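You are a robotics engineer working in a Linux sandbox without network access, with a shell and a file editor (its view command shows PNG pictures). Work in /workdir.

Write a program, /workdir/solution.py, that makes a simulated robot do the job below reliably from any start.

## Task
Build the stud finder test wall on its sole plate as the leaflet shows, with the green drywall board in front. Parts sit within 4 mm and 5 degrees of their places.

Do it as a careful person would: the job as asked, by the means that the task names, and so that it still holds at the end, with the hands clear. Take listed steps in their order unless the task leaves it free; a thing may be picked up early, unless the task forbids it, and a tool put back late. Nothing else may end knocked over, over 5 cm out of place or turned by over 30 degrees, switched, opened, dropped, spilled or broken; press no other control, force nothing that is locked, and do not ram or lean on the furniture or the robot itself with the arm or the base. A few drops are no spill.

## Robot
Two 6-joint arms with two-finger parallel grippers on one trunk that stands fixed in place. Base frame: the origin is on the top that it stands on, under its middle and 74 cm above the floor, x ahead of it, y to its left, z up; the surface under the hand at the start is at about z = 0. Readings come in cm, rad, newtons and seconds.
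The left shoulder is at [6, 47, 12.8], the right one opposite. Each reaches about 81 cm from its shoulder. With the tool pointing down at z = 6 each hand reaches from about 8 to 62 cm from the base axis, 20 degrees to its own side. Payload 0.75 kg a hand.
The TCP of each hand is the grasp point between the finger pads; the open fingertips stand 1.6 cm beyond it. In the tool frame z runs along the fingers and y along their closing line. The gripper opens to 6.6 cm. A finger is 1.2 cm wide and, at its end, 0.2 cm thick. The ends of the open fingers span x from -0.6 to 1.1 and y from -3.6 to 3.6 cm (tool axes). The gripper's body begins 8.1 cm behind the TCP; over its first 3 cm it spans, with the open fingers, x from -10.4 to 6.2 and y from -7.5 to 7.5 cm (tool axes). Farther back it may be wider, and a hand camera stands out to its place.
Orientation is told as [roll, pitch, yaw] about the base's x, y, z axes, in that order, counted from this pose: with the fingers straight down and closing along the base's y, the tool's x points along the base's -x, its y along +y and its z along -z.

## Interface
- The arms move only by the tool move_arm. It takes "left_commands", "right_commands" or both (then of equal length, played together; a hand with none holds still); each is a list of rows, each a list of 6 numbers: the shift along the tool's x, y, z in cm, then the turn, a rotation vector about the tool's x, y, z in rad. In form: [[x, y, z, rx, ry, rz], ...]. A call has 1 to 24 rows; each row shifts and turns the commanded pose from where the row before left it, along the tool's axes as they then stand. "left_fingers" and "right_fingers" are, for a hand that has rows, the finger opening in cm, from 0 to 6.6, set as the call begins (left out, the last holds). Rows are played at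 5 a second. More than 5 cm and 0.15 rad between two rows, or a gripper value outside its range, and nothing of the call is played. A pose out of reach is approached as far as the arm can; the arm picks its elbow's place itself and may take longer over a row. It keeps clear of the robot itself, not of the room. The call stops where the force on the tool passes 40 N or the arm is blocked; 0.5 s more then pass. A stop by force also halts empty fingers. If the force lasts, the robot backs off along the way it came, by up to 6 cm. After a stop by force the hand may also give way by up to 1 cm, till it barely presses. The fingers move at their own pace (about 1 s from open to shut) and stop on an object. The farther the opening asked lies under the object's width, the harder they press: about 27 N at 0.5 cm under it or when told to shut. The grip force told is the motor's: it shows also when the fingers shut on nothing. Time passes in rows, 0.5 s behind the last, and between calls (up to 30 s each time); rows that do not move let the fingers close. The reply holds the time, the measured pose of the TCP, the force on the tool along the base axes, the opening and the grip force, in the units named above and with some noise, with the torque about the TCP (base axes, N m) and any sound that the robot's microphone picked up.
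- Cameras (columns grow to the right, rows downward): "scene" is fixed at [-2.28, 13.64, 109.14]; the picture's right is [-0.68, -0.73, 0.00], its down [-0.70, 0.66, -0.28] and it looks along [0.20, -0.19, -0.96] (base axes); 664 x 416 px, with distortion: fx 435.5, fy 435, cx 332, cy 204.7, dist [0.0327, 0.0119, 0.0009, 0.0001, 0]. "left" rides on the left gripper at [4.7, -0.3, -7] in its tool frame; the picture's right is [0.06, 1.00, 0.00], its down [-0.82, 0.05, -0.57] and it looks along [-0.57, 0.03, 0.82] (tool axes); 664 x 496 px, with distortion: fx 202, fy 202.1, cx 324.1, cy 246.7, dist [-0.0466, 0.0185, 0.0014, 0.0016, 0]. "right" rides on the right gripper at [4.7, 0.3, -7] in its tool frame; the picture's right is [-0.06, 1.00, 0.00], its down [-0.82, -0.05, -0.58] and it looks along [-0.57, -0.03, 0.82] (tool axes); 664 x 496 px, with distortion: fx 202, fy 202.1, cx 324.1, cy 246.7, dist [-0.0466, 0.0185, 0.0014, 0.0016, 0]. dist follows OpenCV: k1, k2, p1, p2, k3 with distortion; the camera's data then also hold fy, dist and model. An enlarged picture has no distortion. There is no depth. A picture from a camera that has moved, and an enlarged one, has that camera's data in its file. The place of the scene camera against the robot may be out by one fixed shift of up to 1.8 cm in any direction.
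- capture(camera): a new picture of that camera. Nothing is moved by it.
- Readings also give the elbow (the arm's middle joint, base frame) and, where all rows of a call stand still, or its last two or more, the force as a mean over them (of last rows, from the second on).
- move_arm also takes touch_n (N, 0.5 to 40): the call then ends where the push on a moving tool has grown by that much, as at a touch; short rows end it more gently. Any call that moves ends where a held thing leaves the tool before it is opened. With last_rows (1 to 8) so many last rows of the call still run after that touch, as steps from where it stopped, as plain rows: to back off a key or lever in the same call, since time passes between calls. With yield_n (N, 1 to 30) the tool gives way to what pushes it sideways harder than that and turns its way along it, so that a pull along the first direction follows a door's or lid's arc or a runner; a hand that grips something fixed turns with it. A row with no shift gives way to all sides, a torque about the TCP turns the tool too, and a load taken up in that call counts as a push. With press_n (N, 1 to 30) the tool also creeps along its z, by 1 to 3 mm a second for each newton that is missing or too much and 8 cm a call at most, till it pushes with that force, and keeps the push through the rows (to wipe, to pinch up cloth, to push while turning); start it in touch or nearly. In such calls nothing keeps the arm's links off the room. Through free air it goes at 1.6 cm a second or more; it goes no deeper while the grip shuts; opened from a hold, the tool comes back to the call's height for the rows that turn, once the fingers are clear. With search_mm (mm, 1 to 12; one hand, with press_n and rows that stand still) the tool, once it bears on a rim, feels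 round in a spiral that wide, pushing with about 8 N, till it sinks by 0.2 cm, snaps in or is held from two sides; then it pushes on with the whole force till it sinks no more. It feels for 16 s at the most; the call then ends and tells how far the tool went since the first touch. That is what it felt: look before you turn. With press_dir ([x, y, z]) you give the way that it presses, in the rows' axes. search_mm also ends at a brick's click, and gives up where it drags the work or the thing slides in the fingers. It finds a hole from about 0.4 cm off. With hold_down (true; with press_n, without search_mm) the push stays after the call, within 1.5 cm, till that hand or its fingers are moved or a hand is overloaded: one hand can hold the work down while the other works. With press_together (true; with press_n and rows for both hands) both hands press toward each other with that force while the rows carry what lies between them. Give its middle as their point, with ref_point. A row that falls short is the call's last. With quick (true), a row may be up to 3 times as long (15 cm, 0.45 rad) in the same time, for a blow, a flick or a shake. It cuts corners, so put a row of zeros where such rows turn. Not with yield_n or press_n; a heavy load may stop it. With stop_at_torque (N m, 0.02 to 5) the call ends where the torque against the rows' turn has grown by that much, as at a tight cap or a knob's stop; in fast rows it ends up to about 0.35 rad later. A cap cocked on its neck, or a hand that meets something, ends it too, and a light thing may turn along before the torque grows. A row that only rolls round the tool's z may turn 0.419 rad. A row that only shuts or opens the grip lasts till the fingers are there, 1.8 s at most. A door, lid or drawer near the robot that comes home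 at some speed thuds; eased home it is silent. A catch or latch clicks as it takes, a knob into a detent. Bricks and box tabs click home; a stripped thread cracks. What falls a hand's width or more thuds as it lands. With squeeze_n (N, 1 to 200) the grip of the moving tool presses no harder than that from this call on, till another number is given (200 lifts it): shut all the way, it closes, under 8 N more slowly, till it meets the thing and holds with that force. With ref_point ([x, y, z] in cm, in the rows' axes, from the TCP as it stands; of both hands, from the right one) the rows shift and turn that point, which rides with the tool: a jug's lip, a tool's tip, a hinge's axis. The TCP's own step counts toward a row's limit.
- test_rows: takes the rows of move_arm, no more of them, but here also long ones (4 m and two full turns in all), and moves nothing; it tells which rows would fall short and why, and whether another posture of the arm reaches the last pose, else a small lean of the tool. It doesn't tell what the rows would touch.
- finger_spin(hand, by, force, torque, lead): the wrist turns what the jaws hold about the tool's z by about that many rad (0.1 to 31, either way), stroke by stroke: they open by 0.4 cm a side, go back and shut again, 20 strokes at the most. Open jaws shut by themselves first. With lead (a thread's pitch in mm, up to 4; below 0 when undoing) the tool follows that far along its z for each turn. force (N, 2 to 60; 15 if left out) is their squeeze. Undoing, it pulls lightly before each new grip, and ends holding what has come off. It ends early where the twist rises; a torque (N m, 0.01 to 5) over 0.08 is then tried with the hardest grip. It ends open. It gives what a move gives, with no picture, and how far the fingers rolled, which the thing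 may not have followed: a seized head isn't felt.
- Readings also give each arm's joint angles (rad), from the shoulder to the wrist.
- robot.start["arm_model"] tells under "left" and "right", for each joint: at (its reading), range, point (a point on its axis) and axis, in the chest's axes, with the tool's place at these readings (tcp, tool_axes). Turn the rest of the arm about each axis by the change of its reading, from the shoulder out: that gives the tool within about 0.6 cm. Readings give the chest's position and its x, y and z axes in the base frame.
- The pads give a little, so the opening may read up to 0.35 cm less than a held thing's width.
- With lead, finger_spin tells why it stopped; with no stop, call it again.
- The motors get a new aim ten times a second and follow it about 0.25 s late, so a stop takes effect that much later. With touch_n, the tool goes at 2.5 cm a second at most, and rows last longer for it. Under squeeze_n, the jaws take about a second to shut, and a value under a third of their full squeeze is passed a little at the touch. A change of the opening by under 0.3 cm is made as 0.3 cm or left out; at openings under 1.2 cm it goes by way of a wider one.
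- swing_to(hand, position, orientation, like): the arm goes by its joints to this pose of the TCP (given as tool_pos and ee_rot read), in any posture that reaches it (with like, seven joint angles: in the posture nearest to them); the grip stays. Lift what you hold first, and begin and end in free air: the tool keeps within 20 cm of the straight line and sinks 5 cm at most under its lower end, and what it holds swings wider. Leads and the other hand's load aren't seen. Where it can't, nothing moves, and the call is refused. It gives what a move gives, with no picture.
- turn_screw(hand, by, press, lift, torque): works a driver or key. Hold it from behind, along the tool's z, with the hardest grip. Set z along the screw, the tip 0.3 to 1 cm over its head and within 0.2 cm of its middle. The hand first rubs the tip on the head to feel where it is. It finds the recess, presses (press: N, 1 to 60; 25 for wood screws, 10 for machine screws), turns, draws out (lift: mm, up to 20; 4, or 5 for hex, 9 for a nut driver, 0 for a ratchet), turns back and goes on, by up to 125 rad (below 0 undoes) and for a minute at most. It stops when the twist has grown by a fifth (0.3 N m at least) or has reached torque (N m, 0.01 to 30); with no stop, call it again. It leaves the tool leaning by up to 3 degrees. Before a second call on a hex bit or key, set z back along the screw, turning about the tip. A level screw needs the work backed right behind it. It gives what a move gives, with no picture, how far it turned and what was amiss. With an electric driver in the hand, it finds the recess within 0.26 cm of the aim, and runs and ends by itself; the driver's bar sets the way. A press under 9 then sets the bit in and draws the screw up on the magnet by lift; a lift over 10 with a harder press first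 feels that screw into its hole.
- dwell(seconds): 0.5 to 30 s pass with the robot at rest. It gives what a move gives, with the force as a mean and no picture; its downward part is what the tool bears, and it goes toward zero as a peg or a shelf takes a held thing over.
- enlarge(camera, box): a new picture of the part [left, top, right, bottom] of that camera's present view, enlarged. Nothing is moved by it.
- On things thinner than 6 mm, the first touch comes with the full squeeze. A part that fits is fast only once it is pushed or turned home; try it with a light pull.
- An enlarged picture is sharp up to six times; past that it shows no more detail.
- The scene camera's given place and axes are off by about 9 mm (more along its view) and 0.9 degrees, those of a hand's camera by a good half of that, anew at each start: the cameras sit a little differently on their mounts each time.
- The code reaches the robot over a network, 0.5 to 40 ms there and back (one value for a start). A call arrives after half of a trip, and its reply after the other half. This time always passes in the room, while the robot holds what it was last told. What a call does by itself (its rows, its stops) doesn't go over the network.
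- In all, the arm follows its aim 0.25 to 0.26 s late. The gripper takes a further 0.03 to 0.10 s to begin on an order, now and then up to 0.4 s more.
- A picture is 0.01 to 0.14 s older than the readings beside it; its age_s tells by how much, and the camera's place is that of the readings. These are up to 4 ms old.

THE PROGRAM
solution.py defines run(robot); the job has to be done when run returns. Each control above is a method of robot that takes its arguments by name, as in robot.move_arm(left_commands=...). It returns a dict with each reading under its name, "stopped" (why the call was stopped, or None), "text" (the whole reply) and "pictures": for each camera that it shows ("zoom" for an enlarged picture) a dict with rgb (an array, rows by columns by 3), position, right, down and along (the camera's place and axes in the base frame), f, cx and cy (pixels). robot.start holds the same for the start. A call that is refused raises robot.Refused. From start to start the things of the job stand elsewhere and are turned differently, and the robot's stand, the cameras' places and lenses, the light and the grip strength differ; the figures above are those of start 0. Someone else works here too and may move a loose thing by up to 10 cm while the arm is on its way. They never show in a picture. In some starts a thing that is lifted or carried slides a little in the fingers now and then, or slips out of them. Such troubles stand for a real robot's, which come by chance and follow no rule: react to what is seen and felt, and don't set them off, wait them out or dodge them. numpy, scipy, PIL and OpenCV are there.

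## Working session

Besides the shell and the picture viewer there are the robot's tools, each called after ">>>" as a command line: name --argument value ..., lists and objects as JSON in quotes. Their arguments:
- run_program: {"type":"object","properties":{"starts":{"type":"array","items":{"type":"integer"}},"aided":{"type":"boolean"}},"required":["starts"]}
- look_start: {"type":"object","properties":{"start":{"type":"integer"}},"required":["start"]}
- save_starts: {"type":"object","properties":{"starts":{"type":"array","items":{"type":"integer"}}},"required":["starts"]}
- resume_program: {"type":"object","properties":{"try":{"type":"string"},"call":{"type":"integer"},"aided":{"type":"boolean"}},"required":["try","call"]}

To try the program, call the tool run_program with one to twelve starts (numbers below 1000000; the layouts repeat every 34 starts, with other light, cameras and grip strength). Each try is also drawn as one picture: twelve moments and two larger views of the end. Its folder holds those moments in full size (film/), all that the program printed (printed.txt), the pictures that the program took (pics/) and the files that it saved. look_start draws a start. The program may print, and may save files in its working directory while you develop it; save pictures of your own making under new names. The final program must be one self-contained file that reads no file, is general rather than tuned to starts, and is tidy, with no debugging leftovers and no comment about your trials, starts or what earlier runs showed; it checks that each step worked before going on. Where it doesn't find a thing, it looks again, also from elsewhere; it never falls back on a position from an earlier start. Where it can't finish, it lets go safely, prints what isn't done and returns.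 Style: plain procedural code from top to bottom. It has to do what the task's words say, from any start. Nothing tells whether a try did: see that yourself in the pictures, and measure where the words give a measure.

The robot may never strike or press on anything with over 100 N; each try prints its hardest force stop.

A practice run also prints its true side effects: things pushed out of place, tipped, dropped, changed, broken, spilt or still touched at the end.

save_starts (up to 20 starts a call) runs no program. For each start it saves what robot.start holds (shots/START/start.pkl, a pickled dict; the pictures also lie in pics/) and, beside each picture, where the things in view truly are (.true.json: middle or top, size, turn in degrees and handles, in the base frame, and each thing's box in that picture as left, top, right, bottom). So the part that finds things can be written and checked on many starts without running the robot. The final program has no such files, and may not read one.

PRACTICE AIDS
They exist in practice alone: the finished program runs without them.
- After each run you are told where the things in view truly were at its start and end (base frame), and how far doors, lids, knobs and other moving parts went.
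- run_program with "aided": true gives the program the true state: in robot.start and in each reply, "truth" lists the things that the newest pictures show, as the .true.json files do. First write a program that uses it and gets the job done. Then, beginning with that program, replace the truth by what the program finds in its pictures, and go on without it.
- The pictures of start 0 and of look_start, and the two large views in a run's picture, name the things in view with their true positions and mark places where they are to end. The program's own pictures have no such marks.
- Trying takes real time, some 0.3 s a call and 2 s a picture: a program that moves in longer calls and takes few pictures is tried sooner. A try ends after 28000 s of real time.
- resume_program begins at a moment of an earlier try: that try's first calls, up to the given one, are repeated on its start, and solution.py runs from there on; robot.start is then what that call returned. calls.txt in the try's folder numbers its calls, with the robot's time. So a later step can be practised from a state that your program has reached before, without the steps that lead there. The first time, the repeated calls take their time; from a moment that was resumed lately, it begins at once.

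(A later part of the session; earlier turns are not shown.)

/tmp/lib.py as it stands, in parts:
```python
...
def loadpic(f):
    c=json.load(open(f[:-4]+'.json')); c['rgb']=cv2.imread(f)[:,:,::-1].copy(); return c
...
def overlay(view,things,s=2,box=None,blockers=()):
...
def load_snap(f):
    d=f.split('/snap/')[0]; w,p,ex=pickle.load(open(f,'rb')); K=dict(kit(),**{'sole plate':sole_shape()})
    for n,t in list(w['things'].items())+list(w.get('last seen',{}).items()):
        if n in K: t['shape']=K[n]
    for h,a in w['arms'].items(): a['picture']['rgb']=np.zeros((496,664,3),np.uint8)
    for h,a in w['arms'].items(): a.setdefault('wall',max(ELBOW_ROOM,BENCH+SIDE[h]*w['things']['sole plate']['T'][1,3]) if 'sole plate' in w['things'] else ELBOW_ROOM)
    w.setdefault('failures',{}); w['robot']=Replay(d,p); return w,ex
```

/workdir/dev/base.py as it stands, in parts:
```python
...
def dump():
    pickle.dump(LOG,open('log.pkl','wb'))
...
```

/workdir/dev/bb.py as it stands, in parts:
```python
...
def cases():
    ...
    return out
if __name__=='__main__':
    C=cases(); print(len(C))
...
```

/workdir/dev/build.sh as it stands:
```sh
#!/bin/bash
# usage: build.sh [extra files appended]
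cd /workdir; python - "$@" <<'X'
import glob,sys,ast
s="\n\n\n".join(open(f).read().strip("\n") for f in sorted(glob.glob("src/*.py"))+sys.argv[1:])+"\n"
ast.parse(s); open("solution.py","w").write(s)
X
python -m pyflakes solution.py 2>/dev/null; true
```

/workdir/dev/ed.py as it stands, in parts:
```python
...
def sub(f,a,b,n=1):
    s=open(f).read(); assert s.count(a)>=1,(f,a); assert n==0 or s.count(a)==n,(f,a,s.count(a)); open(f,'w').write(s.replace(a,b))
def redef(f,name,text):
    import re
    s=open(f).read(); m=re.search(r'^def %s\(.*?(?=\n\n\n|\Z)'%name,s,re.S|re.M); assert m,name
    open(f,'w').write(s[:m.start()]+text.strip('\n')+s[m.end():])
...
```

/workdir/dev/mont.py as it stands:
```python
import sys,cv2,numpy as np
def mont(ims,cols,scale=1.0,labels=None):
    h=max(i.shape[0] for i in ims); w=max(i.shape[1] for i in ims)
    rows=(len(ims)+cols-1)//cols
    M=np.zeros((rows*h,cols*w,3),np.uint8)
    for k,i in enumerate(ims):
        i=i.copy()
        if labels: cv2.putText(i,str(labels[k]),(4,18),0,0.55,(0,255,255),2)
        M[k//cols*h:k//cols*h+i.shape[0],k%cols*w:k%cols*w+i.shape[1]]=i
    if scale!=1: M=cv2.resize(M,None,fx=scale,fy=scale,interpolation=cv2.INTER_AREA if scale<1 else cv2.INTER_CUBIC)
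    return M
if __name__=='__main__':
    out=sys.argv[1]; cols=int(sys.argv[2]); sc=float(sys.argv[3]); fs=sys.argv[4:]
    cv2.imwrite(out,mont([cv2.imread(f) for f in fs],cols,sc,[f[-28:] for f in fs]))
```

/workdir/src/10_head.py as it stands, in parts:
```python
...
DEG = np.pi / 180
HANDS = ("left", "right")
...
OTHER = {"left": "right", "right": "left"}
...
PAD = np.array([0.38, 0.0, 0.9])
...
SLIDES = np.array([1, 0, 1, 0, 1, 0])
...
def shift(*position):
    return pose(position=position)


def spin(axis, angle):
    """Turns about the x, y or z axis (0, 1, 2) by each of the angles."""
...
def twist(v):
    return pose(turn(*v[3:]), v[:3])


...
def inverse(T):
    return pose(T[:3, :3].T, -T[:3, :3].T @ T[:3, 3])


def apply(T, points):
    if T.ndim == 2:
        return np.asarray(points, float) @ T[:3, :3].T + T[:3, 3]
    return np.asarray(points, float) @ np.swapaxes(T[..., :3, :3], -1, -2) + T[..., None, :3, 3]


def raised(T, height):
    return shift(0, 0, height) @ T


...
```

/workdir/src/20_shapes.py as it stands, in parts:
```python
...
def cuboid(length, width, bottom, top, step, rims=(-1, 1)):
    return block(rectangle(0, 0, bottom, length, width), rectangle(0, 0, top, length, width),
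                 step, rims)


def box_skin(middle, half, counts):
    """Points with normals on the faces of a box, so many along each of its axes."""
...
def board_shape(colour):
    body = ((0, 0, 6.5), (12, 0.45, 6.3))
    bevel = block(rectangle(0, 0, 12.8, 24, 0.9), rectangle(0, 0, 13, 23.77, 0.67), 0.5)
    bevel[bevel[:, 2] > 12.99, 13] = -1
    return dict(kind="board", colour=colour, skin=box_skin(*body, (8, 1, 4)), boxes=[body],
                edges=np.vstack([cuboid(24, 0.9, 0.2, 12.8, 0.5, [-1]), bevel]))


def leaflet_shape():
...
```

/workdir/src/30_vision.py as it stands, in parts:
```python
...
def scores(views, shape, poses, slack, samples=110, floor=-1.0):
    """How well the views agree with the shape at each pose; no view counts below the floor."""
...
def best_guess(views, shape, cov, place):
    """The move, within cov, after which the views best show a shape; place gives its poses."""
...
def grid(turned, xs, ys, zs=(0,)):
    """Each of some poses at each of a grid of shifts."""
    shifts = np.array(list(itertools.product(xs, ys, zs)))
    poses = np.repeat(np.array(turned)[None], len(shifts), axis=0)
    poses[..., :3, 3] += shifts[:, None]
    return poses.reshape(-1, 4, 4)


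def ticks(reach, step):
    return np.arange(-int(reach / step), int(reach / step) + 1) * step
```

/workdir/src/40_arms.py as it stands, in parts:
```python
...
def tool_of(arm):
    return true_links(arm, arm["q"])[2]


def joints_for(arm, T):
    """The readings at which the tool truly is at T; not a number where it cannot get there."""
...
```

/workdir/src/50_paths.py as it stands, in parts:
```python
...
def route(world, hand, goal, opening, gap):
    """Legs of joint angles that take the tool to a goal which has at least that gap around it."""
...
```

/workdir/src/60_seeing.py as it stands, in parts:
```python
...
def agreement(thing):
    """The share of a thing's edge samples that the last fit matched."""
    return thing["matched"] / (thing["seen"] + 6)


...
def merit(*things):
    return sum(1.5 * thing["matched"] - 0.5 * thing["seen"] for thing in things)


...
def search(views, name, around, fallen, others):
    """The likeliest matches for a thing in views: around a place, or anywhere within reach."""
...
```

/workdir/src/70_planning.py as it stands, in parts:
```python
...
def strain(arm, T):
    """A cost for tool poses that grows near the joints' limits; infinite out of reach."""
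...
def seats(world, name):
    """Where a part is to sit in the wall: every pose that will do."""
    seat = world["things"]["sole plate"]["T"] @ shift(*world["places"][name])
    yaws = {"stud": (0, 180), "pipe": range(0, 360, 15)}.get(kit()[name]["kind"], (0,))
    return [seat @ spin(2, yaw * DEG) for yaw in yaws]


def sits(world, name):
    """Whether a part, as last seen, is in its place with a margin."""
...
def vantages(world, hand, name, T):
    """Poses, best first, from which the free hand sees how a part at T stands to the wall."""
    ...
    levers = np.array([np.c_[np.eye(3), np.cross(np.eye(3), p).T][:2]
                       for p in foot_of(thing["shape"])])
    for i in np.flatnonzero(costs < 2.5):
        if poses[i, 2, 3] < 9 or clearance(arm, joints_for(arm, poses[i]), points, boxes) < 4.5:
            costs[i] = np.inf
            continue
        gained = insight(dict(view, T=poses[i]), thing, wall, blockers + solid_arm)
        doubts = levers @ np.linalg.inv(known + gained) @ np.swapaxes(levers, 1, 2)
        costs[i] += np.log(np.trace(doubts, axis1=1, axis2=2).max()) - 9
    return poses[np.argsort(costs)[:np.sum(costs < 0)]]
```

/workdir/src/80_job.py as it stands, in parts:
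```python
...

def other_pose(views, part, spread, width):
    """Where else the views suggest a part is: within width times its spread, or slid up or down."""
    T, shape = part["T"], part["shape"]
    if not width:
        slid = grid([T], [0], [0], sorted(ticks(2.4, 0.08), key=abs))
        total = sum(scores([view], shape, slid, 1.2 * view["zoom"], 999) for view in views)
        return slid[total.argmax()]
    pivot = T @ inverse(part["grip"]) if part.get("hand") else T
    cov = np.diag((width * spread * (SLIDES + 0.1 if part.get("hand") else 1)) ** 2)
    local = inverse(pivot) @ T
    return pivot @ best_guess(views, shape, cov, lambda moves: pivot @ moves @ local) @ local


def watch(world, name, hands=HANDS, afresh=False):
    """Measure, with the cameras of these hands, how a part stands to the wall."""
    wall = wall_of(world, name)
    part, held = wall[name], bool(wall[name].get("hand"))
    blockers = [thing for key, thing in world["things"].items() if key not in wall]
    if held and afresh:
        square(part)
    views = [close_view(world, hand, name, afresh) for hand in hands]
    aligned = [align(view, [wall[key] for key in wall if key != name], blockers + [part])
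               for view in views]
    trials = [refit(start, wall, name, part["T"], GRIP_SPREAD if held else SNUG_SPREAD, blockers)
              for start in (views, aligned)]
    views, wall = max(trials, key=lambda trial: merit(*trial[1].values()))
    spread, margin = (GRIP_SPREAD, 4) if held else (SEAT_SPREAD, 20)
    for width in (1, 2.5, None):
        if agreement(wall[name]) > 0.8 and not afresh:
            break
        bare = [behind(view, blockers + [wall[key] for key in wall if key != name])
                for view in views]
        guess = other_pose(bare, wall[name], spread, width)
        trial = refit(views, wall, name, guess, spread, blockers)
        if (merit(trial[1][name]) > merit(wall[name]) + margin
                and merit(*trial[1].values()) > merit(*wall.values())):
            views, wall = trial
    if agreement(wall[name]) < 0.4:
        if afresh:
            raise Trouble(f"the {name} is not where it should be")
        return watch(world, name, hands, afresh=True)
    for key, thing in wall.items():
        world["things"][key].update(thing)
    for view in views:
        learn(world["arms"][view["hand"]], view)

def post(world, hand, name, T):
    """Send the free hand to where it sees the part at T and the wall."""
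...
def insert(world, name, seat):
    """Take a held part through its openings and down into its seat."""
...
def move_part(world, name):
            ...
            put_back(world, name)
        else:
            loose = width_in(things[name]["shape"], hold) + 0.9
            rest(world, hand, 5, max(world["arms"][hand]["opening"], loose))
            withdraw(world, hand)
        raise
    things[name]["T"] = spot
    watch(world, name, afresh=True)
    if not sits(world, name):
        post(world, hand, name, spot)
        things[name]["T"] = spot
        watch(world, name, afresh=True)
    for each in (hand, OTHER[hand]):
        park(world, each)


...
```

View /tmp/m1.png

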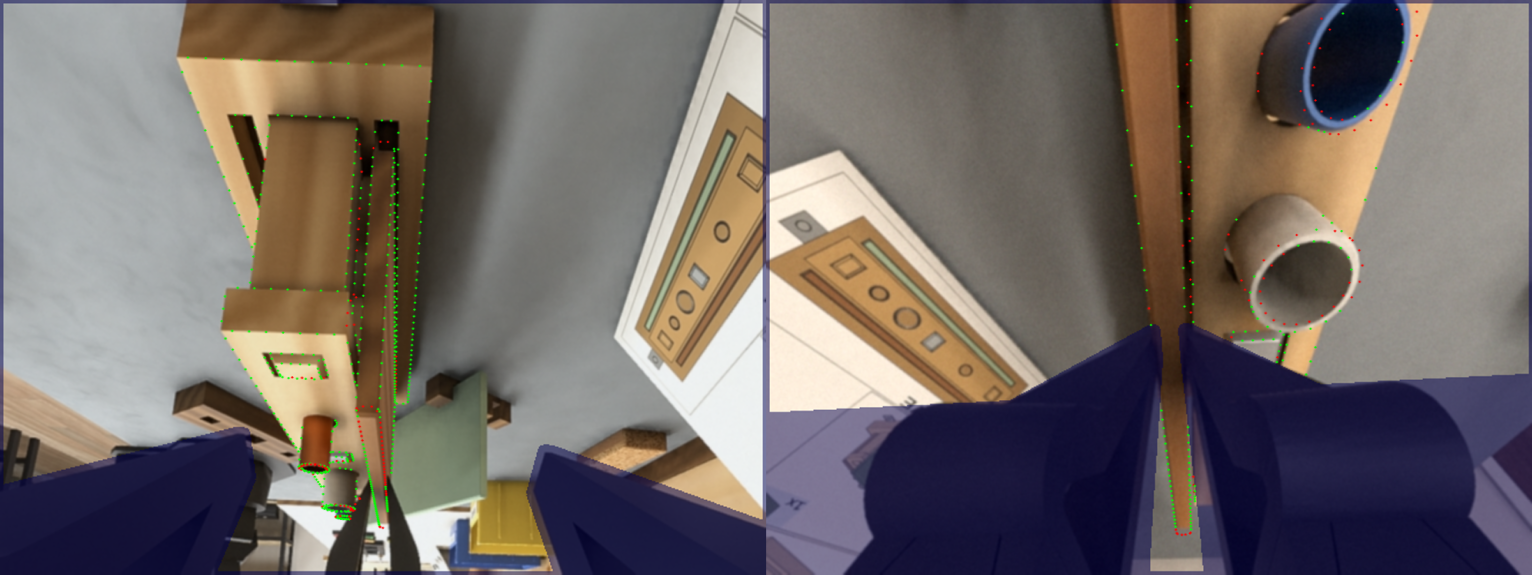

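```bash
cd /workdir/dev && cat > bw.py <<'EOF'
"""re-run watch on the board cases: bw.py tag [ply|dry] [stride] [noise]"""
import os
os.environ['OMP_NUM_THREADS']=os.environ['OPENBLAS_NUM_THREADS']='1'
from bb import *
cv2.setNumThreads(1)
import multiprocessing as mp
def one(c,noise=0,keep=None):
    w,ex=load_snap(c['f']); name=c['name']; t=w['things'][name]
    if noise and c['held']:
        r=np.random.default_rng(c['n']); d=r.normal(size=6)*noise*np.array([.6,0,.5,0,2*DEG,0])
        tool=t['T']@inverse(t['grip']); t['grip']=shift(*PAD)@twist(d)@shift(*-PAD)@t['grip']; t['T']=tool@t['grip']
    r=w['robot']; p0=r.p; nv=c['views']
    class R(Replay):
        def enlarge(s,camera,box):
            k=s.p; s.p=p0+(k+1-p0)%nv; return dict(pictures={'zoom':loadpic(s.fs[k])})
    r.__class__=R
    t0=time.time()
    try: lib.watch(w,*ex[0],**ex[1])
    except Trouble as e: return dict(c,new=np.full(3,9.),agree2=0,dt=0,eye=np.zeros(3))
    t=w['things'][name]; seat=seats(w,name)[0]; E=inverse(seat)@t['T']
    h=[h for h in HANDS if h!=t.get('hand','right')][0]; eye=apply(inverse(seat)@tool_of(w['arms'][h]),w['arms'][h]['mount'][:3,3])
    return dict(c,new=E[:3,3]+6.5*E[:3,2]-(0,0,6.5),agree2=agreement(t),dt=time.time()-t0,eye=eye,lean=E[:2,2]/DEG)
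def report(R,show=14):
    for tag,sel in (('own',lambda c:c['views']==1),('front',lambda c:c['views']==2 and c['held'] and c['eye'][1]<-7),('endon',lambda c:c['views']==2 and c['held'] and abs(c['eye'][1])<=7),('back',lambda c:c['views']==2 and c['held'] and c['eye'][1]>7),('final',lambda c:not c['held'])):
        K=[c for c in R if sel(c)]
        if not K: continue
        E=np.array([c['new']-c['true'] for c in K]); O=np.array([c['est']-c['true'] for c in K])
        print('%-6s n=%3d'%(tag,len(K)),'old rms',np.sqrt((O**2).mean(0)),'new mean',E.mean(0),'rms',np.sqrt((E**2).mean(0)),'>0.3',(abs(E)>.3).sum(0),'agree %.2f t %.1f'%(np.mean([c['agree2'] for c in K]),np.mean([c['dt'] for c in K])))
    bad=sorted([c for c in R if c['views']==2 and abs(c['new']-c['true']).max()>.35],key=lambda c:-abs(c['new']-c['true']).max())
    for c in bad[:show]: print('  ',c['run'],c['n'],c['held'],'true',c['true'],'err',c['new']-c['true'],'%.2f'%c['agree2'],'eye y %.0f'%c['eye'][1])
NOISE=float(sys.argv[4]) if len(sys.argv)>4 else 0
def job(c): return one(c,NOISE)
if __name__=='__main__':
    C=[c for c in cases() if c['name'].startswith(sys.argv[2])]; k=int(sys.argv[3])
    C=[c for i,c in enumerate(C) if i%k==0 or not c['held']]
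    with mp.Pool(2) as p: R=p.map(job,C,1)
    pickle.dump(R,open('/tmp/bw_%s.pkl'%sys.argv[1],'wb')); report(R)
EOF
time python bw.py base ply 2 0; time python bw.py basen ply 2 1
```

```text
own    n= 13 old rms [0.3  0.08 0.27] new mean [ 0.14 -0.01  0.24] rms [0.29 0.08 0.27] >0.3 [5 0 3] agree 0.87 t 1.5
front  n= 25 old rms [0.07 0.06 0.07] new mean [ 0.01 -0.    0.01] rms [0.04 0.03 0.03] >0.3 [0 0 0] agree 0.87 t 2.0
endon  n= 16 old rms [0.32 0.05 0.21] new mean [-0.2  -0.    0.18] rms [0.32 0.05 0.21] >0.3 [6 0 3] agree 0.81 t 2.7
back   n= 31 old rms [0.13 0.08 0.21] new mean [-0.09  0.04  0.16] rms [0.13 0.07 0.2 ] >0.3 [0 0 5] agree 0.80 t 2.6
final  n= 30 old rms [0.2  0.05 0.3 ] new mean [-0.04 -0.02 -0.08] rms [0.26 0.06 0.27] >0.3 [2 0 3] agree 0.77 t 3.4
   017_start11 554 False true [0.8 0.  1. ] err [-1.07 -0.2  -0.75] 0.67 eye y -11
   017_start11 550 False true [0.8 0.  1. ] err [-0.87 -0.02 -1.  ] 0.55 eye y -11
   018_start11 550 False true [-0.  0.  0.] err [-0.14  0.06 -0.7 ] 0.81 eye y 10
   019_start8 526 True true [ 0.8  -0.05  2.3 ] err [-0.63 -0.01  0.31] 0.82 eye y 1
   019_start10 613 True true [0.9  0.15 2.4 ] err [-0.5   0.02  0.25] 0.81 eye y 1
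   019_start10 605 True true [0.4  0.15 2.4 ] err [-0.48 -0.04  0.2 ] 0.79 eye y 1
   019_start8 551 True true [0.6  0.05 1.4 ] err [-0.4  -0.07  0.2 ] 0.79 eye y 1
   028_start1033 518 True true [ 0.2 -0.1  1.3] err [ 0.39 -0.01  0.35] 0.76 eye y 1
   022_start2 701 True true [0.4 0.  2.6] err [-0.18  0.13  0.37] 0.86 eye y 7
   019_start5 527 True true [0.7 0.1 3.1] err [-0.21  0.03  0.36] 0.84 eye y 10
   019_start8 536 True true [ 1.1  -0.05  2.6 ] err [-0.36 -0.05 -0.05] 0.81 eye y 1
   028_start1026 532 True true [0.3 0.1 1.5] err [-0.26  0.1   0.36] 0.79 eye y 9
   019_start5 518 True true [-0.1  0.2  2.5] err [-0.15  0.05  0.35] 0.81 eye y 10
own    n= 13 old rms [0.3  0.08 0.27] new mean [ 0.36 -0.01  0.13] rms [0.71 0.08 0.29] >0.3 [8 0 5] agree 0.83 t 1.5
front  n= 25 old rms [0.07 0.06 0.07] new mean [ 0.03 -0.02  0.02] rms [0.12 0.06 0.04] >0.3 [2 0 0] agree 0.86 t 2.5
endon  n= 16 old rms [0.32 0.05 0.21] new mean [-0.37 -0.    0.24] rms [0.5  0.05 0.31] >0.3 [9 0 6] agree 0.80 t 2.7
back   n= 31 old rms [0.13 0.08 0.21] new mean [-0.11  0.04  0.16] rms [0.19 0.07 0.2 ] >0.3 [2 0 7] agree 0.79 t 2.8
final  n= 30 old rms [0.2  0.05 0.3 ] new mean [-0.04 -0.02 -0.08] rms [0.26 0.06 0.27] >0.3 [2 0 3] agree 0.77 t 3.5
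   017_start11 554 False true [0.8 0.  1. ] err [-1.07 -0.2  -0.75] 0.67 eye y -11
   019_start8 526 True true [ 0.8  -0.05  2.3 ] err [-1.   -0.02  0.22] 0.78 eye y 1
   017_start11 550 False true [0.8 0.  1. ] err [-0.87 -0.02 -1.  ] 0.55 eye y -11
   028_start1033 518 True true [ 0.2 -0.1  1.3] err [-0.84  0.05  0.31] 0.72 eye y 1
   019_start10 633 True true [0.1  0.05 2.3 ] err [-0.77  0.02  0.22] 0.77 eye y 1
   028_start1033 501 True true [-0.   0.   2.4] err [-0.74  0.05  0.23] 0.89 eye y 1
   022_start4 759 True true [-0.   0.   1.3] err [-0.3   0.04  0.73] 0.73 eye y 2
   018_start11 550 False true [-0.  0.  0.] err [-0.14  0.06 -0.7 ] 0.81 eye y 10
   018_start0 535 True true [-0.1 -0.1  2.5] err [-0.66 -0.02  0.06] 0.62 eye y 8
   019_start8 551 True true [0.6  0.05 1.4 ] err [-0.58 -0.07  0.36] 0.81 eye y 1
   028_start1026 541 True true [ 0.2 -0.1  2.1] err [-0.52  0.22  0.05] 0.67 eye y 9
   019_start8 563 True true [0.2  0.05 2.1 ] err [-0.46 -0.1   0.44] 0.80 eye y 1
   022_start4 751 True true [-0.2 -0.1  2.9] err [-0.45  0.05  0.32] 0.82 eye y 2
   019_start5 538 True true [-0.  -0.   0.9] err [-0.16  0.06  0.41] 0.73 eye y 10
real	2m29.620s
user	4m45.378s
sys	0m3.930s

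real	2m40.685s
user	5m3.324s
sys	0m4.640s
```

```bash
cd /workdir && cat dev/ed.py && python - <<'EOF'
import sys; sys.path.insert(0,'dev')
from ed import *
sub(S,'''    bevel[bevel[:, 2] > 12.99, 13] = -1
    return dict(kind="board", colour=colour, skin=box_skin(*body, (8, 1, 4)), boxes=[body],
                edges=np.vstack([cuboid(24, 0.9, 0.2, 12.8, 0.5, [-1]), bevel]))''',
'''    bevel[bevel[:, 2] > 12.99, 13] = -1
    edges = np.vstack([cuboid(24, 0.9, 0.2, 12.8, 0.5, [-1]), bevel])
    edges = np.repeat(edges, np.where(abs(edges[:, 4]) > 0.9, 4, 1), axis=0)
    return dict(kind="board", colour=colour, edges=edges, skin=box_skin(*body, (8, 1, 4)),
                boxes=[body])''')
redef(J,'other_pose','''def other_pose(views, part, spread, width):
    """Where else the views suggest a part is: within width times its spread, or slid up or down."""
    T, shape = part["T"], part["shape"]
    if not width:
        board = shape["kind"] == "board"
        for scale, slack in ((1, 2.0), (0.2, 1.0)) if board else ((1, 1.2),):
            steps = ticks(1.5, 0.25), ticks(2.4, 0.2), ticks(6 * DEG, DEG)
            if not board:
                steps = [0], ticks(2.4, 0.08), [0]
            moves = np.array(list(itertools.product(*steps))) * scale
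            poses = T @ np.array([shift(x, 0, z) for x, z, _ in moves]) @ spin(1, moves[:, 2])
            total = sum(scores([view], shape, poses, slack * view["zoom"], 999) for view in views)
            T = poses[np.argmax(total - 1e-4 * abs(moves).sum(1))]
        return T
    pivot = T @ inverse(part["grip"]) if part.get("hand") else T
    cov = np.diag((width * spread * (SLIDES + 0.1 if part.get("hand") else 1)) ** 2)
    local = inverse(pivot) @ T
    return pivot @ best_guess(views, shape, cov, lambda moves: pivot @ moves @ local) @ local
''')
sub(J,'''        if agreement(wall[name]) > 0.8 and not afresh:
            break''','''        if agreement(wall[name]) > 0.8 and not afresh and (width or part["shape"]["kind"] != "board"):
            continue''')
EOF
cd dev; time python bw.py v1n ply 2 1
```

```text
import os
os.chdir('/workdir')
def sub(f,a,b,n=1):
    s=open(f).read(); assert s.count(a)>=1,(f,a); assert n==0 or s.count(a)==n,(f,a,s.count(a)); open(f,'w').write(s.replace(a,b))
def redef(f,name,text):
    import re
    s=open(f).read(); m=re.search(r'^def %s\(.*?(?=\n\n\n|\Z)'%name,s,re.S|re.M); assert m,name
    open(f,'w').write(s[:m.start()]+text.strip('\n')+s[m.end():])
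H,S,V,A,P,E,L,J=['src/%s.py'%x for x in('10_head','20_shapes','30_vision','40_arms','50_paths','60_seeing','70_planning','80_job')]
own    n= 13 old rms [0.3  0.08 0.27] new mean [ 0.36 -0.02  0.18] rms [0.71 0.08 0.3 ] >0.3 [8 0 6] agree 0.86 t 1.9
front  n= 25 old rms [0.07 0.06 0.07] new mean [ 0.02 -0.01  0.01] rms [0.09 0.05 0.03] >0.3 [1 0 0] agree 0.86 t 3.7
endon  n= 16 old rms [0.32 0.05 0.21] new mean [-0.28 -0.01  0.18] rms [0.4  0.05 0.28] >0.3 [7 0 3] agree 0.80 t 3.7
back   n= 31 old rms [0.13 0.08 0.21] new mean [-0.05  0.02  0.06] rms [0.12 0.07 0.13] >0.3 [1 0 2] agree 0.80 t 3.8
final  n= 30 old rms [0.2  0.05 0.3 ] new mean [-0.01 -0.02 -0.02] rms [0.21 0.06 0.12] >0.3 [1 0 1] agree 0.78 t 4.3
   017_start11 554 False true [0.8 0.  1. ] err [-1.11 -0.26 -0.64] 0.69 eye y -11
   028_start1033 518 True true [ 0.2 -0.1  1.3] err [-0.88  0.05  0.33] 0.72 eye y 1
   022_start4 759 True true [-0.   0.   1.3] err [-0.33  0.03  0.79] 0.72 eye y 2
   028_start1033 501 True true [-0.   0.   2.4] err [-0.75  0.05  0.24] 0.90 eye y 1
   019_start8 526 True true [ 0.8  -0.05  2.3 ] err [-0.63 -0.03 -0.06] 0.78 eye y 1
   019_start10 633 True true [0.1  0.05 2.3 ] err [-0.56  0.01 -0.01] 0.80 eye y 1
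   028_start1026 541 True true [ 0.2 -0.1  2.1] err [-0.47  0.19 -0.02] 0.66 eye y 9
   019_start8 563 True true [0.2  0.05 2.1 ] err [-0.34 -0.1   0.45] 0.79 eye y 1
   019_start5 538 True true [-0.  -0.   0.9] err [-0.15  0.06  0.43] 0.70 eye y 10
   028_start1026 532 True true [0.3 0.1 1.5] err [-0.24  0.09  0.36] 0.77 eye y 9
   020_start19 1356 True true [-0.  -0.1  3. ] err [ 0.35 -0.02 -0.02] 0.86 eye y -18
real	3m33.931s
user	6m43.413s
sys	0m14.273s
```

```bash
cd /workdir/dev && cat > bo.py <<'EOF'
"""overlay of bench cases: bo.py noise run:n ..."""
import sys; args=sys.argv[1:]; sys.argv=sys.argv[:1]
from bw import *
C=cases(); ims=[]
for a in args[1:]:
    r,n=a.split(':'); c=[c for c in C if c['run']==r and c['n']==int(n)][0]; R=[]; r0=lib.refit
    def refit(*a):
        r=r0(*a); R.append(r); t=r[1][c['name']]; S=r[1]['sole plate']['T']@shift(0,3.2 if 'ply' in c['name'] else -3.2,1.2)
        f=lambda T:(apply(inverse(S)@T,(0,0,6.5))-(0,0,6.5),(inverse(S)@T)[:2,2]/DEG)
        print('   from',*f(a[3]),'->',*f(t['T']),t['matched'],t['seen'],merit(t),merit(*r[1].values())); return r
    lib.refit=refit; o=one(c,float(args[0])); lib.refit=r0; print(a,'true',c['true'],c['tilt'],'got',o['new'])
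    v,wall=min(R,key=lambda r:abs(agreement(r[1][c['name']])-o['agree2']))
    ims+=[overlay(x,list(wall.values()),1.4) for x in v]
cv2.imwrite('/tmp/m1.png',mont(ims,2,1))
EOF
python bo.py 1 028_start1033:501 017_start11:554
```

```text
   from [-0.54  0.06  2.71] [-1.23  0.38] -> [-0.75  0.05  2.64] [0.84 0.37] 300 328 286.0 689.0
   from [-0.54  0.06  2.71] [-1.23  0.38] -> [-0.74  0.05  2.63] [0.83 0.37] 300 328 286.0 687.5
   from [-0.75  0.05  2.64] [0.84 0.37] -> [-0.75  0.05  2.64] [0.84 0.37] 300 328 286.0 696.0
028_start1033:501 true [-0.   0.   2.4] 0 got [-0.75  0.05  2.64]
   from [ 0.  0. -0.] [0. 0.] -> [ 0.01 -0.09 -0.  ] [ 0.04 -0.8 ] 111 271 31.0 911.0
   from [ 0.  0. -0.] [0. 0.] -> [ 0.05 -0.09 -0.  ] [ 0.39 -0.77] 120 269 45.5 923.0
   from [-0.33 -0.23  0.31] [-4.25 -0.13] -> [-0.31 -0.26  0.36] [-4.29  0.2 ] 201 286 158.5 1034.0
   from [-0.31 -0.22  0.34] [-4.23  0.07] -> [-0.28 -0.18  0.37] [-4.4  -0.51] 186 284 137.0 1010.0
   from [ 0.54 -0.26  1.27] [-5.09  0.2 ] -> [ 0.61 -0.14  1.16] [-5.06  0.31] 233 343 178.0 1057.5
017_start11:554 true [0.8 0.  1. ] 5 got [-0.31 -0.26  0.36]
```

View /tmp/m1.png

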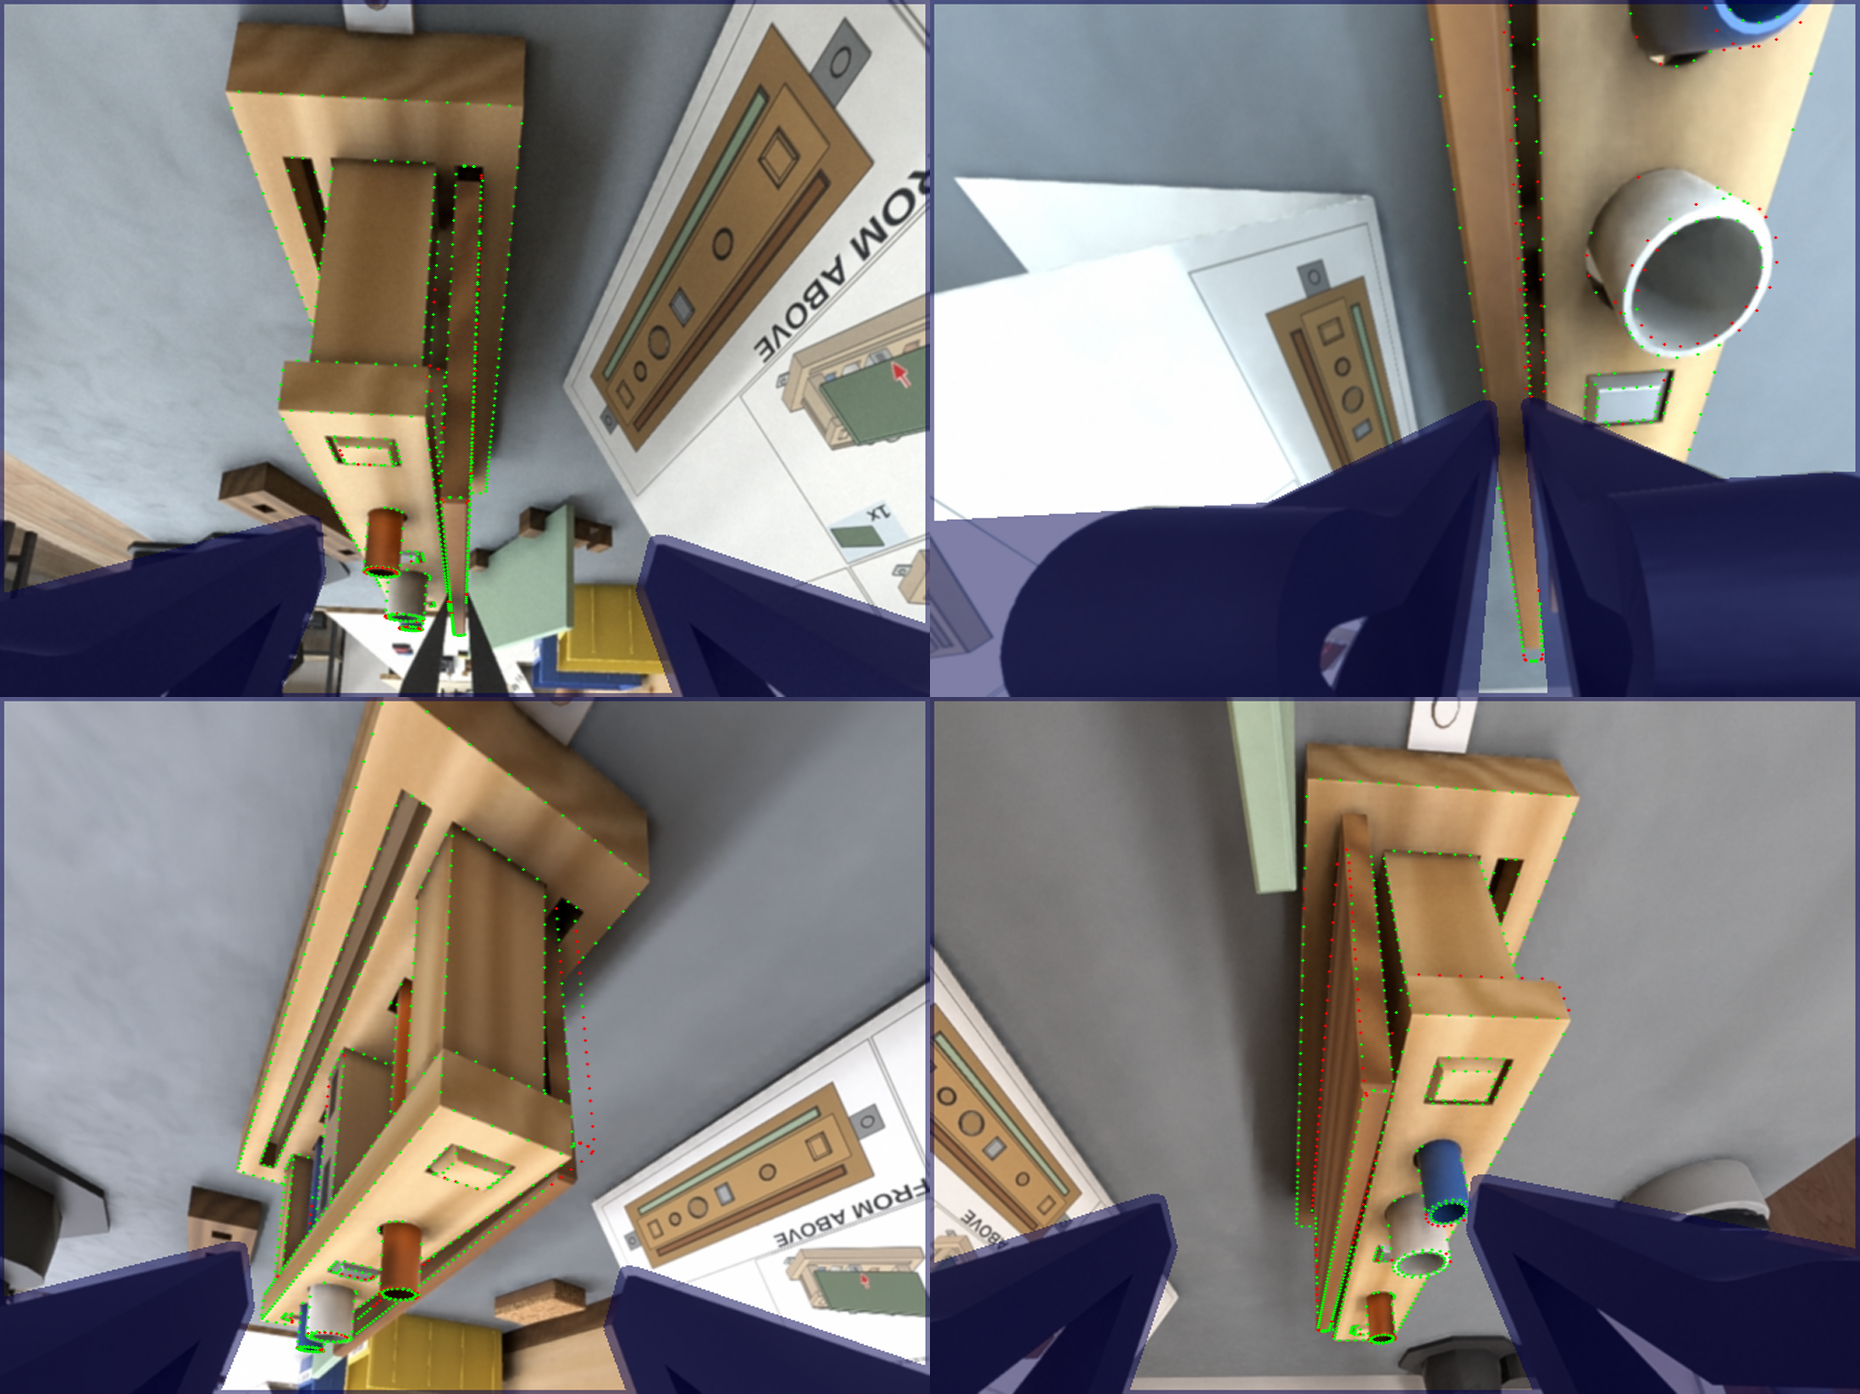

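```bash
cd /workdir && python - <<'EOF'
import sys; sys.path.insert(0,'dev')
from ed import *
sub(L,'''        costs[i] += np.log(np.trace(doubts, axis1=1, axis2=2).max()) - 9
''','''        costs[i] += np.log(np.trace(doubts, axis1=1, axis2=2).max()) - 9
        if thing["shape"]["kind"] == "board":
            behind_it = apply(inverse(T) @ poses[i], arm["mount"][:3, 3])[1]
            costs[i] += np.interp(behind_it, (-16, -4, 4, 16), (0, 3, 3, 1.5))
''')
EOF
cd dev; cat > bv.py <<'EOF'
import os
os.environ['OMP_NUM_THREADS']=os.environ['OPENBLAS_NUM_THREADS']='1'
import lib
from lib import *
import multiprocessing as mp
cv2.setNumThreads(1)
F={}
for f in sorted(glob.glob('/workdir/runs/0[12]*/snap/*_watch.pkl')):
    r=f.split('/')[3]
    if int(r[:3])<17: continue
    ex=pickle.load(open(f,'rb'))[2]
    if 'board' in ex[0][0] and len(ex[0])==2 and len(ex[0][1])==1: F[int(r.split('start')[1])%34,ex[0][0]]=f
def job(k):
    w,ex=load_snap(F[k]); name=k[1]; t=w['things'][name]; h=OTHER[t['hand']]; seat=seats(w,name)[0]; a=w['arms'][t['hand']]
    T=seat@shift(0,2*np.sign(w['places'][name][1]),4.5); q=joints_for(a,T@inverse(t['grip']))
    if not np.isnan(q).any(): a['q']=q; t['T']=T
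    V=vantages(w,h,name,raised(seat,2.5)); out='none'
    for i,v in enumerate(V[:4]):
        try: route(w,h,v,6.6,-.5)
        except Trouble: continue
        out='%d:%s s%.1f'%(i,np.round(apply(inverse(seat)@v,w['arms'][h]['mount'][:3,3])).astype(int),strain(w['arms'][h],v)); break
    return k,'%s %s'%(h[0],out),w['things']['sole plate']['T'][:2,3]
with mp.Pool(2) as p: R={k:(s,x) for k,s,x in p.map(job,sorted(F),1)}
for l in range(34):
    g=lambda n:R.get((l,n),('-',''))
    print(l,np.round(g('plywood board')[1]) if (l,'plywood board') in R else '',g('plywood board')[0],'|',g('drywall board')[0])
EOF
time python bv.py
```

```text
0 [31. -4.] l 0:[-19 -19  22] s0.2 | l 0:[-21 -17  35] s0.1
1 [32. -3.] l 0:[-30 -16  27] s0.0 | l 0:[-22 -17  35] s0.0
2 [30. -3.] l 0:[-19 -19  22] s0.1 | l 0:[-21 -17  35] s0.0
3 [32. -2.] l 0:[-30 -16  27] s0.0 | l 0:[-27 -21  27] s0.1
4 [30. -8.] l 0:[-19 -18  22] s0.1 | l 0:[-22 -17  35] s0.1
5 [25.  2.] l 0:[-14 -23  22] s0.2 | l 0:[-22 -15  22] s0.1
6 [30. -3.] l 0:[-19 -18  22] s0.1 | l 0:[-22 -17  35] s0.0
7 [31. 17.] l 0:[-10 -19  28] s0.0 | r 0:[25 -8 22] s0.1
8 [30. -3.] l 0:[-19 -19  22] s0.1 | l 0:[-23 -19  16] s0.4
9 [29. -4.] l 0:[-19 -19  22] s0.1 | l 0:[-21 -17  35] s0.0
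10 [32. -3.] l 0:[-19 -19  22] s0.1 | l 0:[-21 -17  35] s0.0
11 [ 32. -13.] l 0:[-20 -17  22] s0.1 | l 0:[-36 -13  20] s0.0
12 [31. 17.] l 0:[-11 -18  28] s0.0 | l 0:[-18 -21  35] s0.1
13 [30. -3.] l 0:[-18 -19  22] s0.1 | l 0:[-22 -19  16] s0.4
14 [20.  2.] l 0:[-21 -17  22] s0.1 | l 0:[-25 -16  16] s0.5
15 [27. -8.] l 0:[-21 -17  22] s0.1 | l 0:[-32 -21  20] s0.1
16 [26.  2.] l 0:[-20 -18  22] s0.1 | l 0:[-28 -20  27] s0.2
17 [32.  2.] l 0:[-18 -19  22] s0.1 | l 0:[-21 -18  35] s0.0
18 [ 31. -14.] l 0:[-20 -17  22] s0.1 | l 0:[-36 -12  20] s0.0
19 [30. -3.] l 0:[-19 -18  22] s0.1 | l 0:[-22 -17  35] s0.0
20 [32. -3.] l 0:[-18 -19  22] s0.1 | l 0:[-22 -20  16] s0.4
21  - | -
22 [31. -3.] l 0:[-19 -18  22] s0.1 | l 0:[-22 -17  35] s0.0
23 [23.  3.] l 0:[-16 -21  22] s0.2 | l 0:[-30 -17  27] s0.2
24 [26. -8.] l 0:[-20 -17  22] s0.1 | l 0:[-32 -21  20] s0.1
25 [31.  7.] l 0:[-17 -21  22] s0.1 | l 0:[-19 -18  22] s0.1
26 [21. -3.] l 0:[-22 -15  22] s0.1 | l 0:[-30 -16  27] s0.2
27 [31. -8.] l 0:[-20 -17  22] s0.1 | l 0:[-23 -15  35] s0.0
28 [25.  2.] l 0:[-19 -18  22] s0.1 | l 0:[-27 -20  27] s0.2
29 [31. -3.] l 0:[-18 -19  22] s0.1 | l 0:[-21 -18  35] s0.0
30 [31. -2.] l 0:[-30 -16  27] s0.0 | l 0:[-22 -17  35] s0.0
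31 [32. -3.] l 0:[-19 -19  22] s0.1 | l 0:[-21 -17  35] s0.0
32 [31. -2.] l 0:[-19 -19  22] s0.1 | l 0:[-23 -19  16] s0.4
33 [ 29. -13.] l 0:[-20 -18  22] s0.1 | l 0:[-36 -13  20] s0.0
real	0m53.075s
user	1m29.134s
sys	0m1.546s
```

```bash
cd /workdir/dev && cat > bp.py <<'EOF'
import re,os,glob,numpy as np,collections
np.set_printoptions(precision=2,suppress=True,linewidth=200); DEG=np.pi/180
D=collections.defaultdict(list)
for f in sorted(glob.glob('/workdir/runs/*/log.txt')):
    r=f.split('/')[3]
    if int(r[:3])<18: continue
    L=open(f).read().split('\n'); S=[np.array(m.group(2).split(),float)[:2] for l in L for m in [re.search(r'SEATED (steel stud|top plate) .*\| true \[(.*?)\]',l)] if m]
    if not S: continue
    S=np.mean(S,0); name=eye=None
    for l in L:
        m=re.search(r'CHOOSE (.*?) (left|right)',l)
        if m: name=m.group(1).rstrip(' 12')
        m=re.search(r'eye-work \[(.*?)\]',l)
        if m: eye=np.array(m.group(1).split(),float)
        m=re.match(r'\[(\d+) p\d+\]  watch(.)2 foot \[(.*?)\] lean \[(.*?)\].* m (\d+)/(\d+) .*\| true \[(.*?)\] est-true',l)
        if m and name and 'board' not in name:
            t=np.array(m.group(7).split(),float); h={'top plate':.9}.get(name,6.65 if 'stud' in name else 7.9)
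            true=np.array([-(t[1]-S[1]),t[0]-S[0],t[2]-h-(12.5 if 'plate' in name else 1.2)])
            true[0]-={'copper pipe':-5.4,'white pipe':3.8,'blue conduit':7.4,'pine stud':np.sign(true[0])*10.8}.get(name,0)
            foot=np.array(m.group(3).split(),float); lean=np.array(m.group(4).split(),float)*DEG
            D[name,'dgrip' in l].append((foot+h*np.r_[lean,0]-true,r,m.group(1),true,eye,int(m.group(5))/(int(m.group(6))+6)))
for k,v in sorted(D.items()):
    E=np.array([x[0] for x in v]); print(k,len(v),'mean',E.mean(0),'rms',np.sqrt((E**2).mean(0)),'>.3',(abs(E)>.3).sum(0))
    for x in sorted(v,key=lambda x:-abs(x[0]).max())[:3]:
        if abs(x[0]).max()>.4: print('     ',x[1],x[2],'err',x[0],'true',x[3],'eye',np.round(x[4]),'%.2f'%x[5])
EOF
python bp.py
```

```text
('blue conduit', False) 21 mean [0.02 0.03 0.  ] rms [0.05 0.05 0.01] >.3 [0 0 0]
('blue conduit', True) 182 mean [0.02 0.01 0.04] rms [0.05 0.05 0.08] >.3 [0 0 0]
('copper pipe', False) 22 mean [-0.    0.03  0.01] rms [0.05 0.05 0.02] >.3 [0 0 0]
('copper pipe', True) 297 mean [0.03 0.01 0.05] rms [0.12 0.06 0.09] >.3 [1 1 3]
      022_start31 688 err [1.79 0.45 0.34] true [ 3.4  0.9 13.1] eye [-20. -12.  25.] 0.41
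      022_start18 383 err [0.   0.09 0.55] true [ 0.  -0.1 12.5] eye [-18. -15.  25.] 0.78
('pine stud', False) 46 mean [ 0.   -0.01 -0.05] rms [0.03 0.04 0.05] >.3 [0 0 0]
('pine stud', True) 194 mean [ 0. -0.  0.] rms [0.04 0.04 0.04] >.3 [0 0 0]
('steel stud', False) 23 mean [-0.    0.   -0.05] rms [0.03 0.04 0.05] >.3 [0 0 0]
('steel stud', True) 142 mean [0.   0.01 0.5 ] rms [0.04 0.04 0.94] >.3 [ 0  0 39]
      020_start19 208 err [-0.05  0.    1.86] true [ 0.1  -0.1   1.25] eye [14.  9. 24.] 0.60
      020_start19 227 err [-0.02  0.01  1.85] true [ 0.3  -0.1   0.75] eye [14.  9. 24.] 0.59
      020_start19 205 err [ 0.04 -0.03  1.85] true [-0.1  -0.3   2.15] eye [14.  9. 24.] 0.64
('top plate', False) 22 mean [-0.01 -0.    0.  ] rms [0.03 0.02 0.  ] >.3 [0 0 0]
('top plate', True) 109 mean [-0.02  0.02 -0.09] rms [0.21 0.08 0.22] >.3 [3 0 3]
      018_start7 202 err [ 1.25 -0.3  -1.35] true [-1.05  0.2   4.1 ] eye [23.  5. 14.] 0.43
      018_start7 207 err [ 1.26 -0.29 -1.34] true [-1.35  0.1   3.6 ] eye [23.  5. 14.] 0.44
      018_start7 199 err [ 0.92 -0.16 -1.17] true [-1.35 -0.1   5.7 ] eye [23.  5. 14.] 0.41
('white pipe', False) 21 mean [0.01 0.01 0.  ] rms [0.05 0.06 0.01] >.3 [0 0 0]
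('white pipe', True) 222 mean [ 0.07 -0.03  0.07] rms [0.08 0.06 0.1 ] >.3 [1 0 8]
      028_start1033 379 err [ 0.1  -0.04  0.46] true [-0.2  0.  12. ] eye [-17. -15.  25.] 0.87
      020_start19 1165 err [ 0.08 -0.01  0.45] true [-0.1 -0.1 13. ] eye [-18. -15.  25.] 0.82
      020_start19 1159 err [ 0.11 -0.06  0.44] true [ 0.   0.  13.5] eye [-18. -15.  25.] 0.84
```

```bash
cd /workdir && python - <<'EOF'
import sys; sys.path.insert(0,'dev')
from ed import *
redef(J,'other_pose','''def nearby_pose(views, part, spread):
    """Where else, within a spread, the views suggest that a part is."""
    T, shape = part["T"], part["shape"]
    pivot = T @ inverse(part["grip"]) if part.get("hand") else T
    cov = np.diag((spread * (SLIDES + 0.1 if part.get("hand") else 1)) ** 2)
    local = inverse(pivot) @ T
    return pivot @ best_guess(views, shape, cov, lambda moves: pivot @ moves @ local) @ local


def slid_pose(views, part):
    """Where the views put a part that has slid up or down; a board may also slide along and tip."""
    T, shape = part["T"], part["shape"]
    along, tip = (1.5, 6) if shape["kind"] == "board" else (0, 0)
    for scale, slack in ((1, 2.0), (0.2, 1.0)):
        moves = grid(spin(1, scale * ticks(tip, 1) * DEG),
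                     scale * ticks(along, 0.25), [0], scale * ticks(2.4, 0.2))
        total = sum(scores([view], shape, T @ moves, slack * view["zoom"], 999) for view in views)
        T = T @ moves[np.argmax(total - 1e-4 * abs(moves[:, :3, 3]).sum(1))]
    return T
''')
sub(J,'''        if agreement(wall[name]) > 0.8 and not afresh and (width or part["shape"]["kind"] != "board"):
            continue''','''        if agreement(wall[name]) > 0.8 and not afresh:
            break''')
sub(J,'''        guess = other_pose(bare, wall[name], spread, width)
''','''        guess = (nearby_pose(bare, wall[name], width * spread) if width
                 else slid_pose(bare, wall[name]))
''')
sub(J,'''            views, wall = trial
    if agreement''','''            (views, wall), margin = trial, 4
    if agreement''')
sub(J,'''    if not sits(world, name):
        post(world, hand, name, spot)''','''    if not sits(world, name) or agreement(things[name]) < 0.65:
        post(world, hand, name, spot)''')
EOF
cd dev; sed -i 's/C=\[c for i,c in enumerate(C) if i%k==0 or not c\[.held.\]\]/C=[c for i,c in enumerate(C) if (i%k==0 or not c["held"]) and c["views"]==2]/' bw.py; time python bw.py v2n ply 2 1; python rp1026.py | tail -14
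```

```text
front  n= 25 old rms [0.07 0.06 0.07] new mean [ 0.03 -0.02  0.01] rms [0.1  0.05 0.03] >0.3 [1 0 0] agree 0.86 t 2.2
endon  n= 16 old rms [0.32 0.05 0.21] new mean [-0.25 -0.01  0.19] rms [0.39 0.05 0.28] >0.3 [6 0 4] agree 0.80 t 3.3
back   n= 31 old rms [0.13 0.08 0.21] new mean [-0.05  0.02  0.06] rms [0.12 0.07 0.13] >0.3 [1 0 2] agree 0.80 t 3.0
final  n= 30 old rms [0.2  0.05 0.3 ] new mean [ 0.02 -0.01  0.01] rms [0.07 0.04 0.03] >0.3 [0 0 0] agree 0.78 t 4.0
   028_start1033 518 True true [ 0.2 -0.1  1.3] err [-0.88  0.05  0.33] 0.72 eye y 1
   022_start4 759 True true [-0.   0.   1.3] err [-0.33  0.03  0.79] 0.72 eye y 2
   028_start1033 501 True true [-0.   0.   2.4] err [-0.75  0.05  0.24] 0.90 eye y 1
   019_start8 526 True true [ 0.8  -0.05  2.3 ] err [-0.63 -0.03 -0.06] 0.78 eye y 1
   019_start10 633 True true [0.1  0.05 2.3 ] err [-0.56  0.01 -0.01] 0.80 eye y 1
   028_start1026 541 True true [ 0.2 -0.1  2.1] err [-0.47  0.19 -0.02] 0.66 eye y 9
   019_start8 563 True true [0.2  0.05 2.1 ] err [-0.34 -0.1   0.45] 0.79 eye y 1
   019_start5 538 True true [-0.  -0.   0.9] err [-0.15  0.06  0.43] 0.70 eye y 10
   028_start1026 532 True true [0.3 0.1 1.5] err [-0.24  0.09  0.36] 0.77 eye y 9
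   020_start19 1356 True true [-0.  -0.1  3. ] err [ 0.35 -0.02 -0.02] 0.86 eye y -18
507 foot [0.72 0.06 3.17] lean [ 1.19 -1.07] m 209/269 pad at [-0.81  0.03 11.29]
514 foot [0.76 0.25 2.32] lean [ 0.94 -0.95] m 211/271 pad at [-0.83  0.02 11.32]
-520 foot [0.24 0.   1.46] lean [-0.8  -1.75] m 194/298 pad at [-0.83  0.02 11.32]
-525 foot [ 0.49 -0.15  1.32] lean [-0.73 -1.64] m 229/357 pad at [-0.83  0.02 11.32]
536 [33.63 -2.5   9.02] 59 83 pad at [ 0.3  -6.53 18.06]
539 [33.19 -2.64  9.02] 100 118 pad at [ 0.59 -0.07 18.64]
543 [33.18 -2.66  9.02] 98 108 pad at [ 0.41  0.03 15.29]
545 [33.39 -2.47  9.02] 86 110 pad at [ 0.41 -0.08 12.37]
551 foot [-0.17  1.79  8.  ] lean [ 0.71 -0.53] m 69/73 pad at [ 0.06  0.04 12.29]
556 foot [1.37 1.83 4.11] lean [-1.6   1.08] m 230/271 pad at [-0.61  0.01 11.84]
559 foot [ 0.01 -0.05  3.68] lean [-0.7   0.52] m 238/287 pad at [-0.66  0.01 11.92]
564 foot [-0.42  0.23  3.13] lean [ 1.07 -1.31] m 230/288 pad at [-0.68  0.01 11.91]
567 foot [-0.41  0.11  2.05] lean [ 0.21 -0.76] m 233/283 pad at [-0.66  0.   11.85]
-574 foot [-1.11 -0.13  0.52] lean [4.89 0.56] m 172/279 pad at [-0.66  0.   11.85]
real	2m43.196s
user	5m8.785s
sys	0m9.306s
```

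```bash
cd /workdir && dev/build.sh && python dev/lint.py; cp -r src bak/src_029; dev/build.sh dev/debug.py
```

```text
nodoc ['sole_shape', 'stud_shape', 'plate_shape', 'pipe_shape', 'board_shape', 'leaflet_shape', 'new_arm']
2067 lines; >100: 0 >110: 0
```

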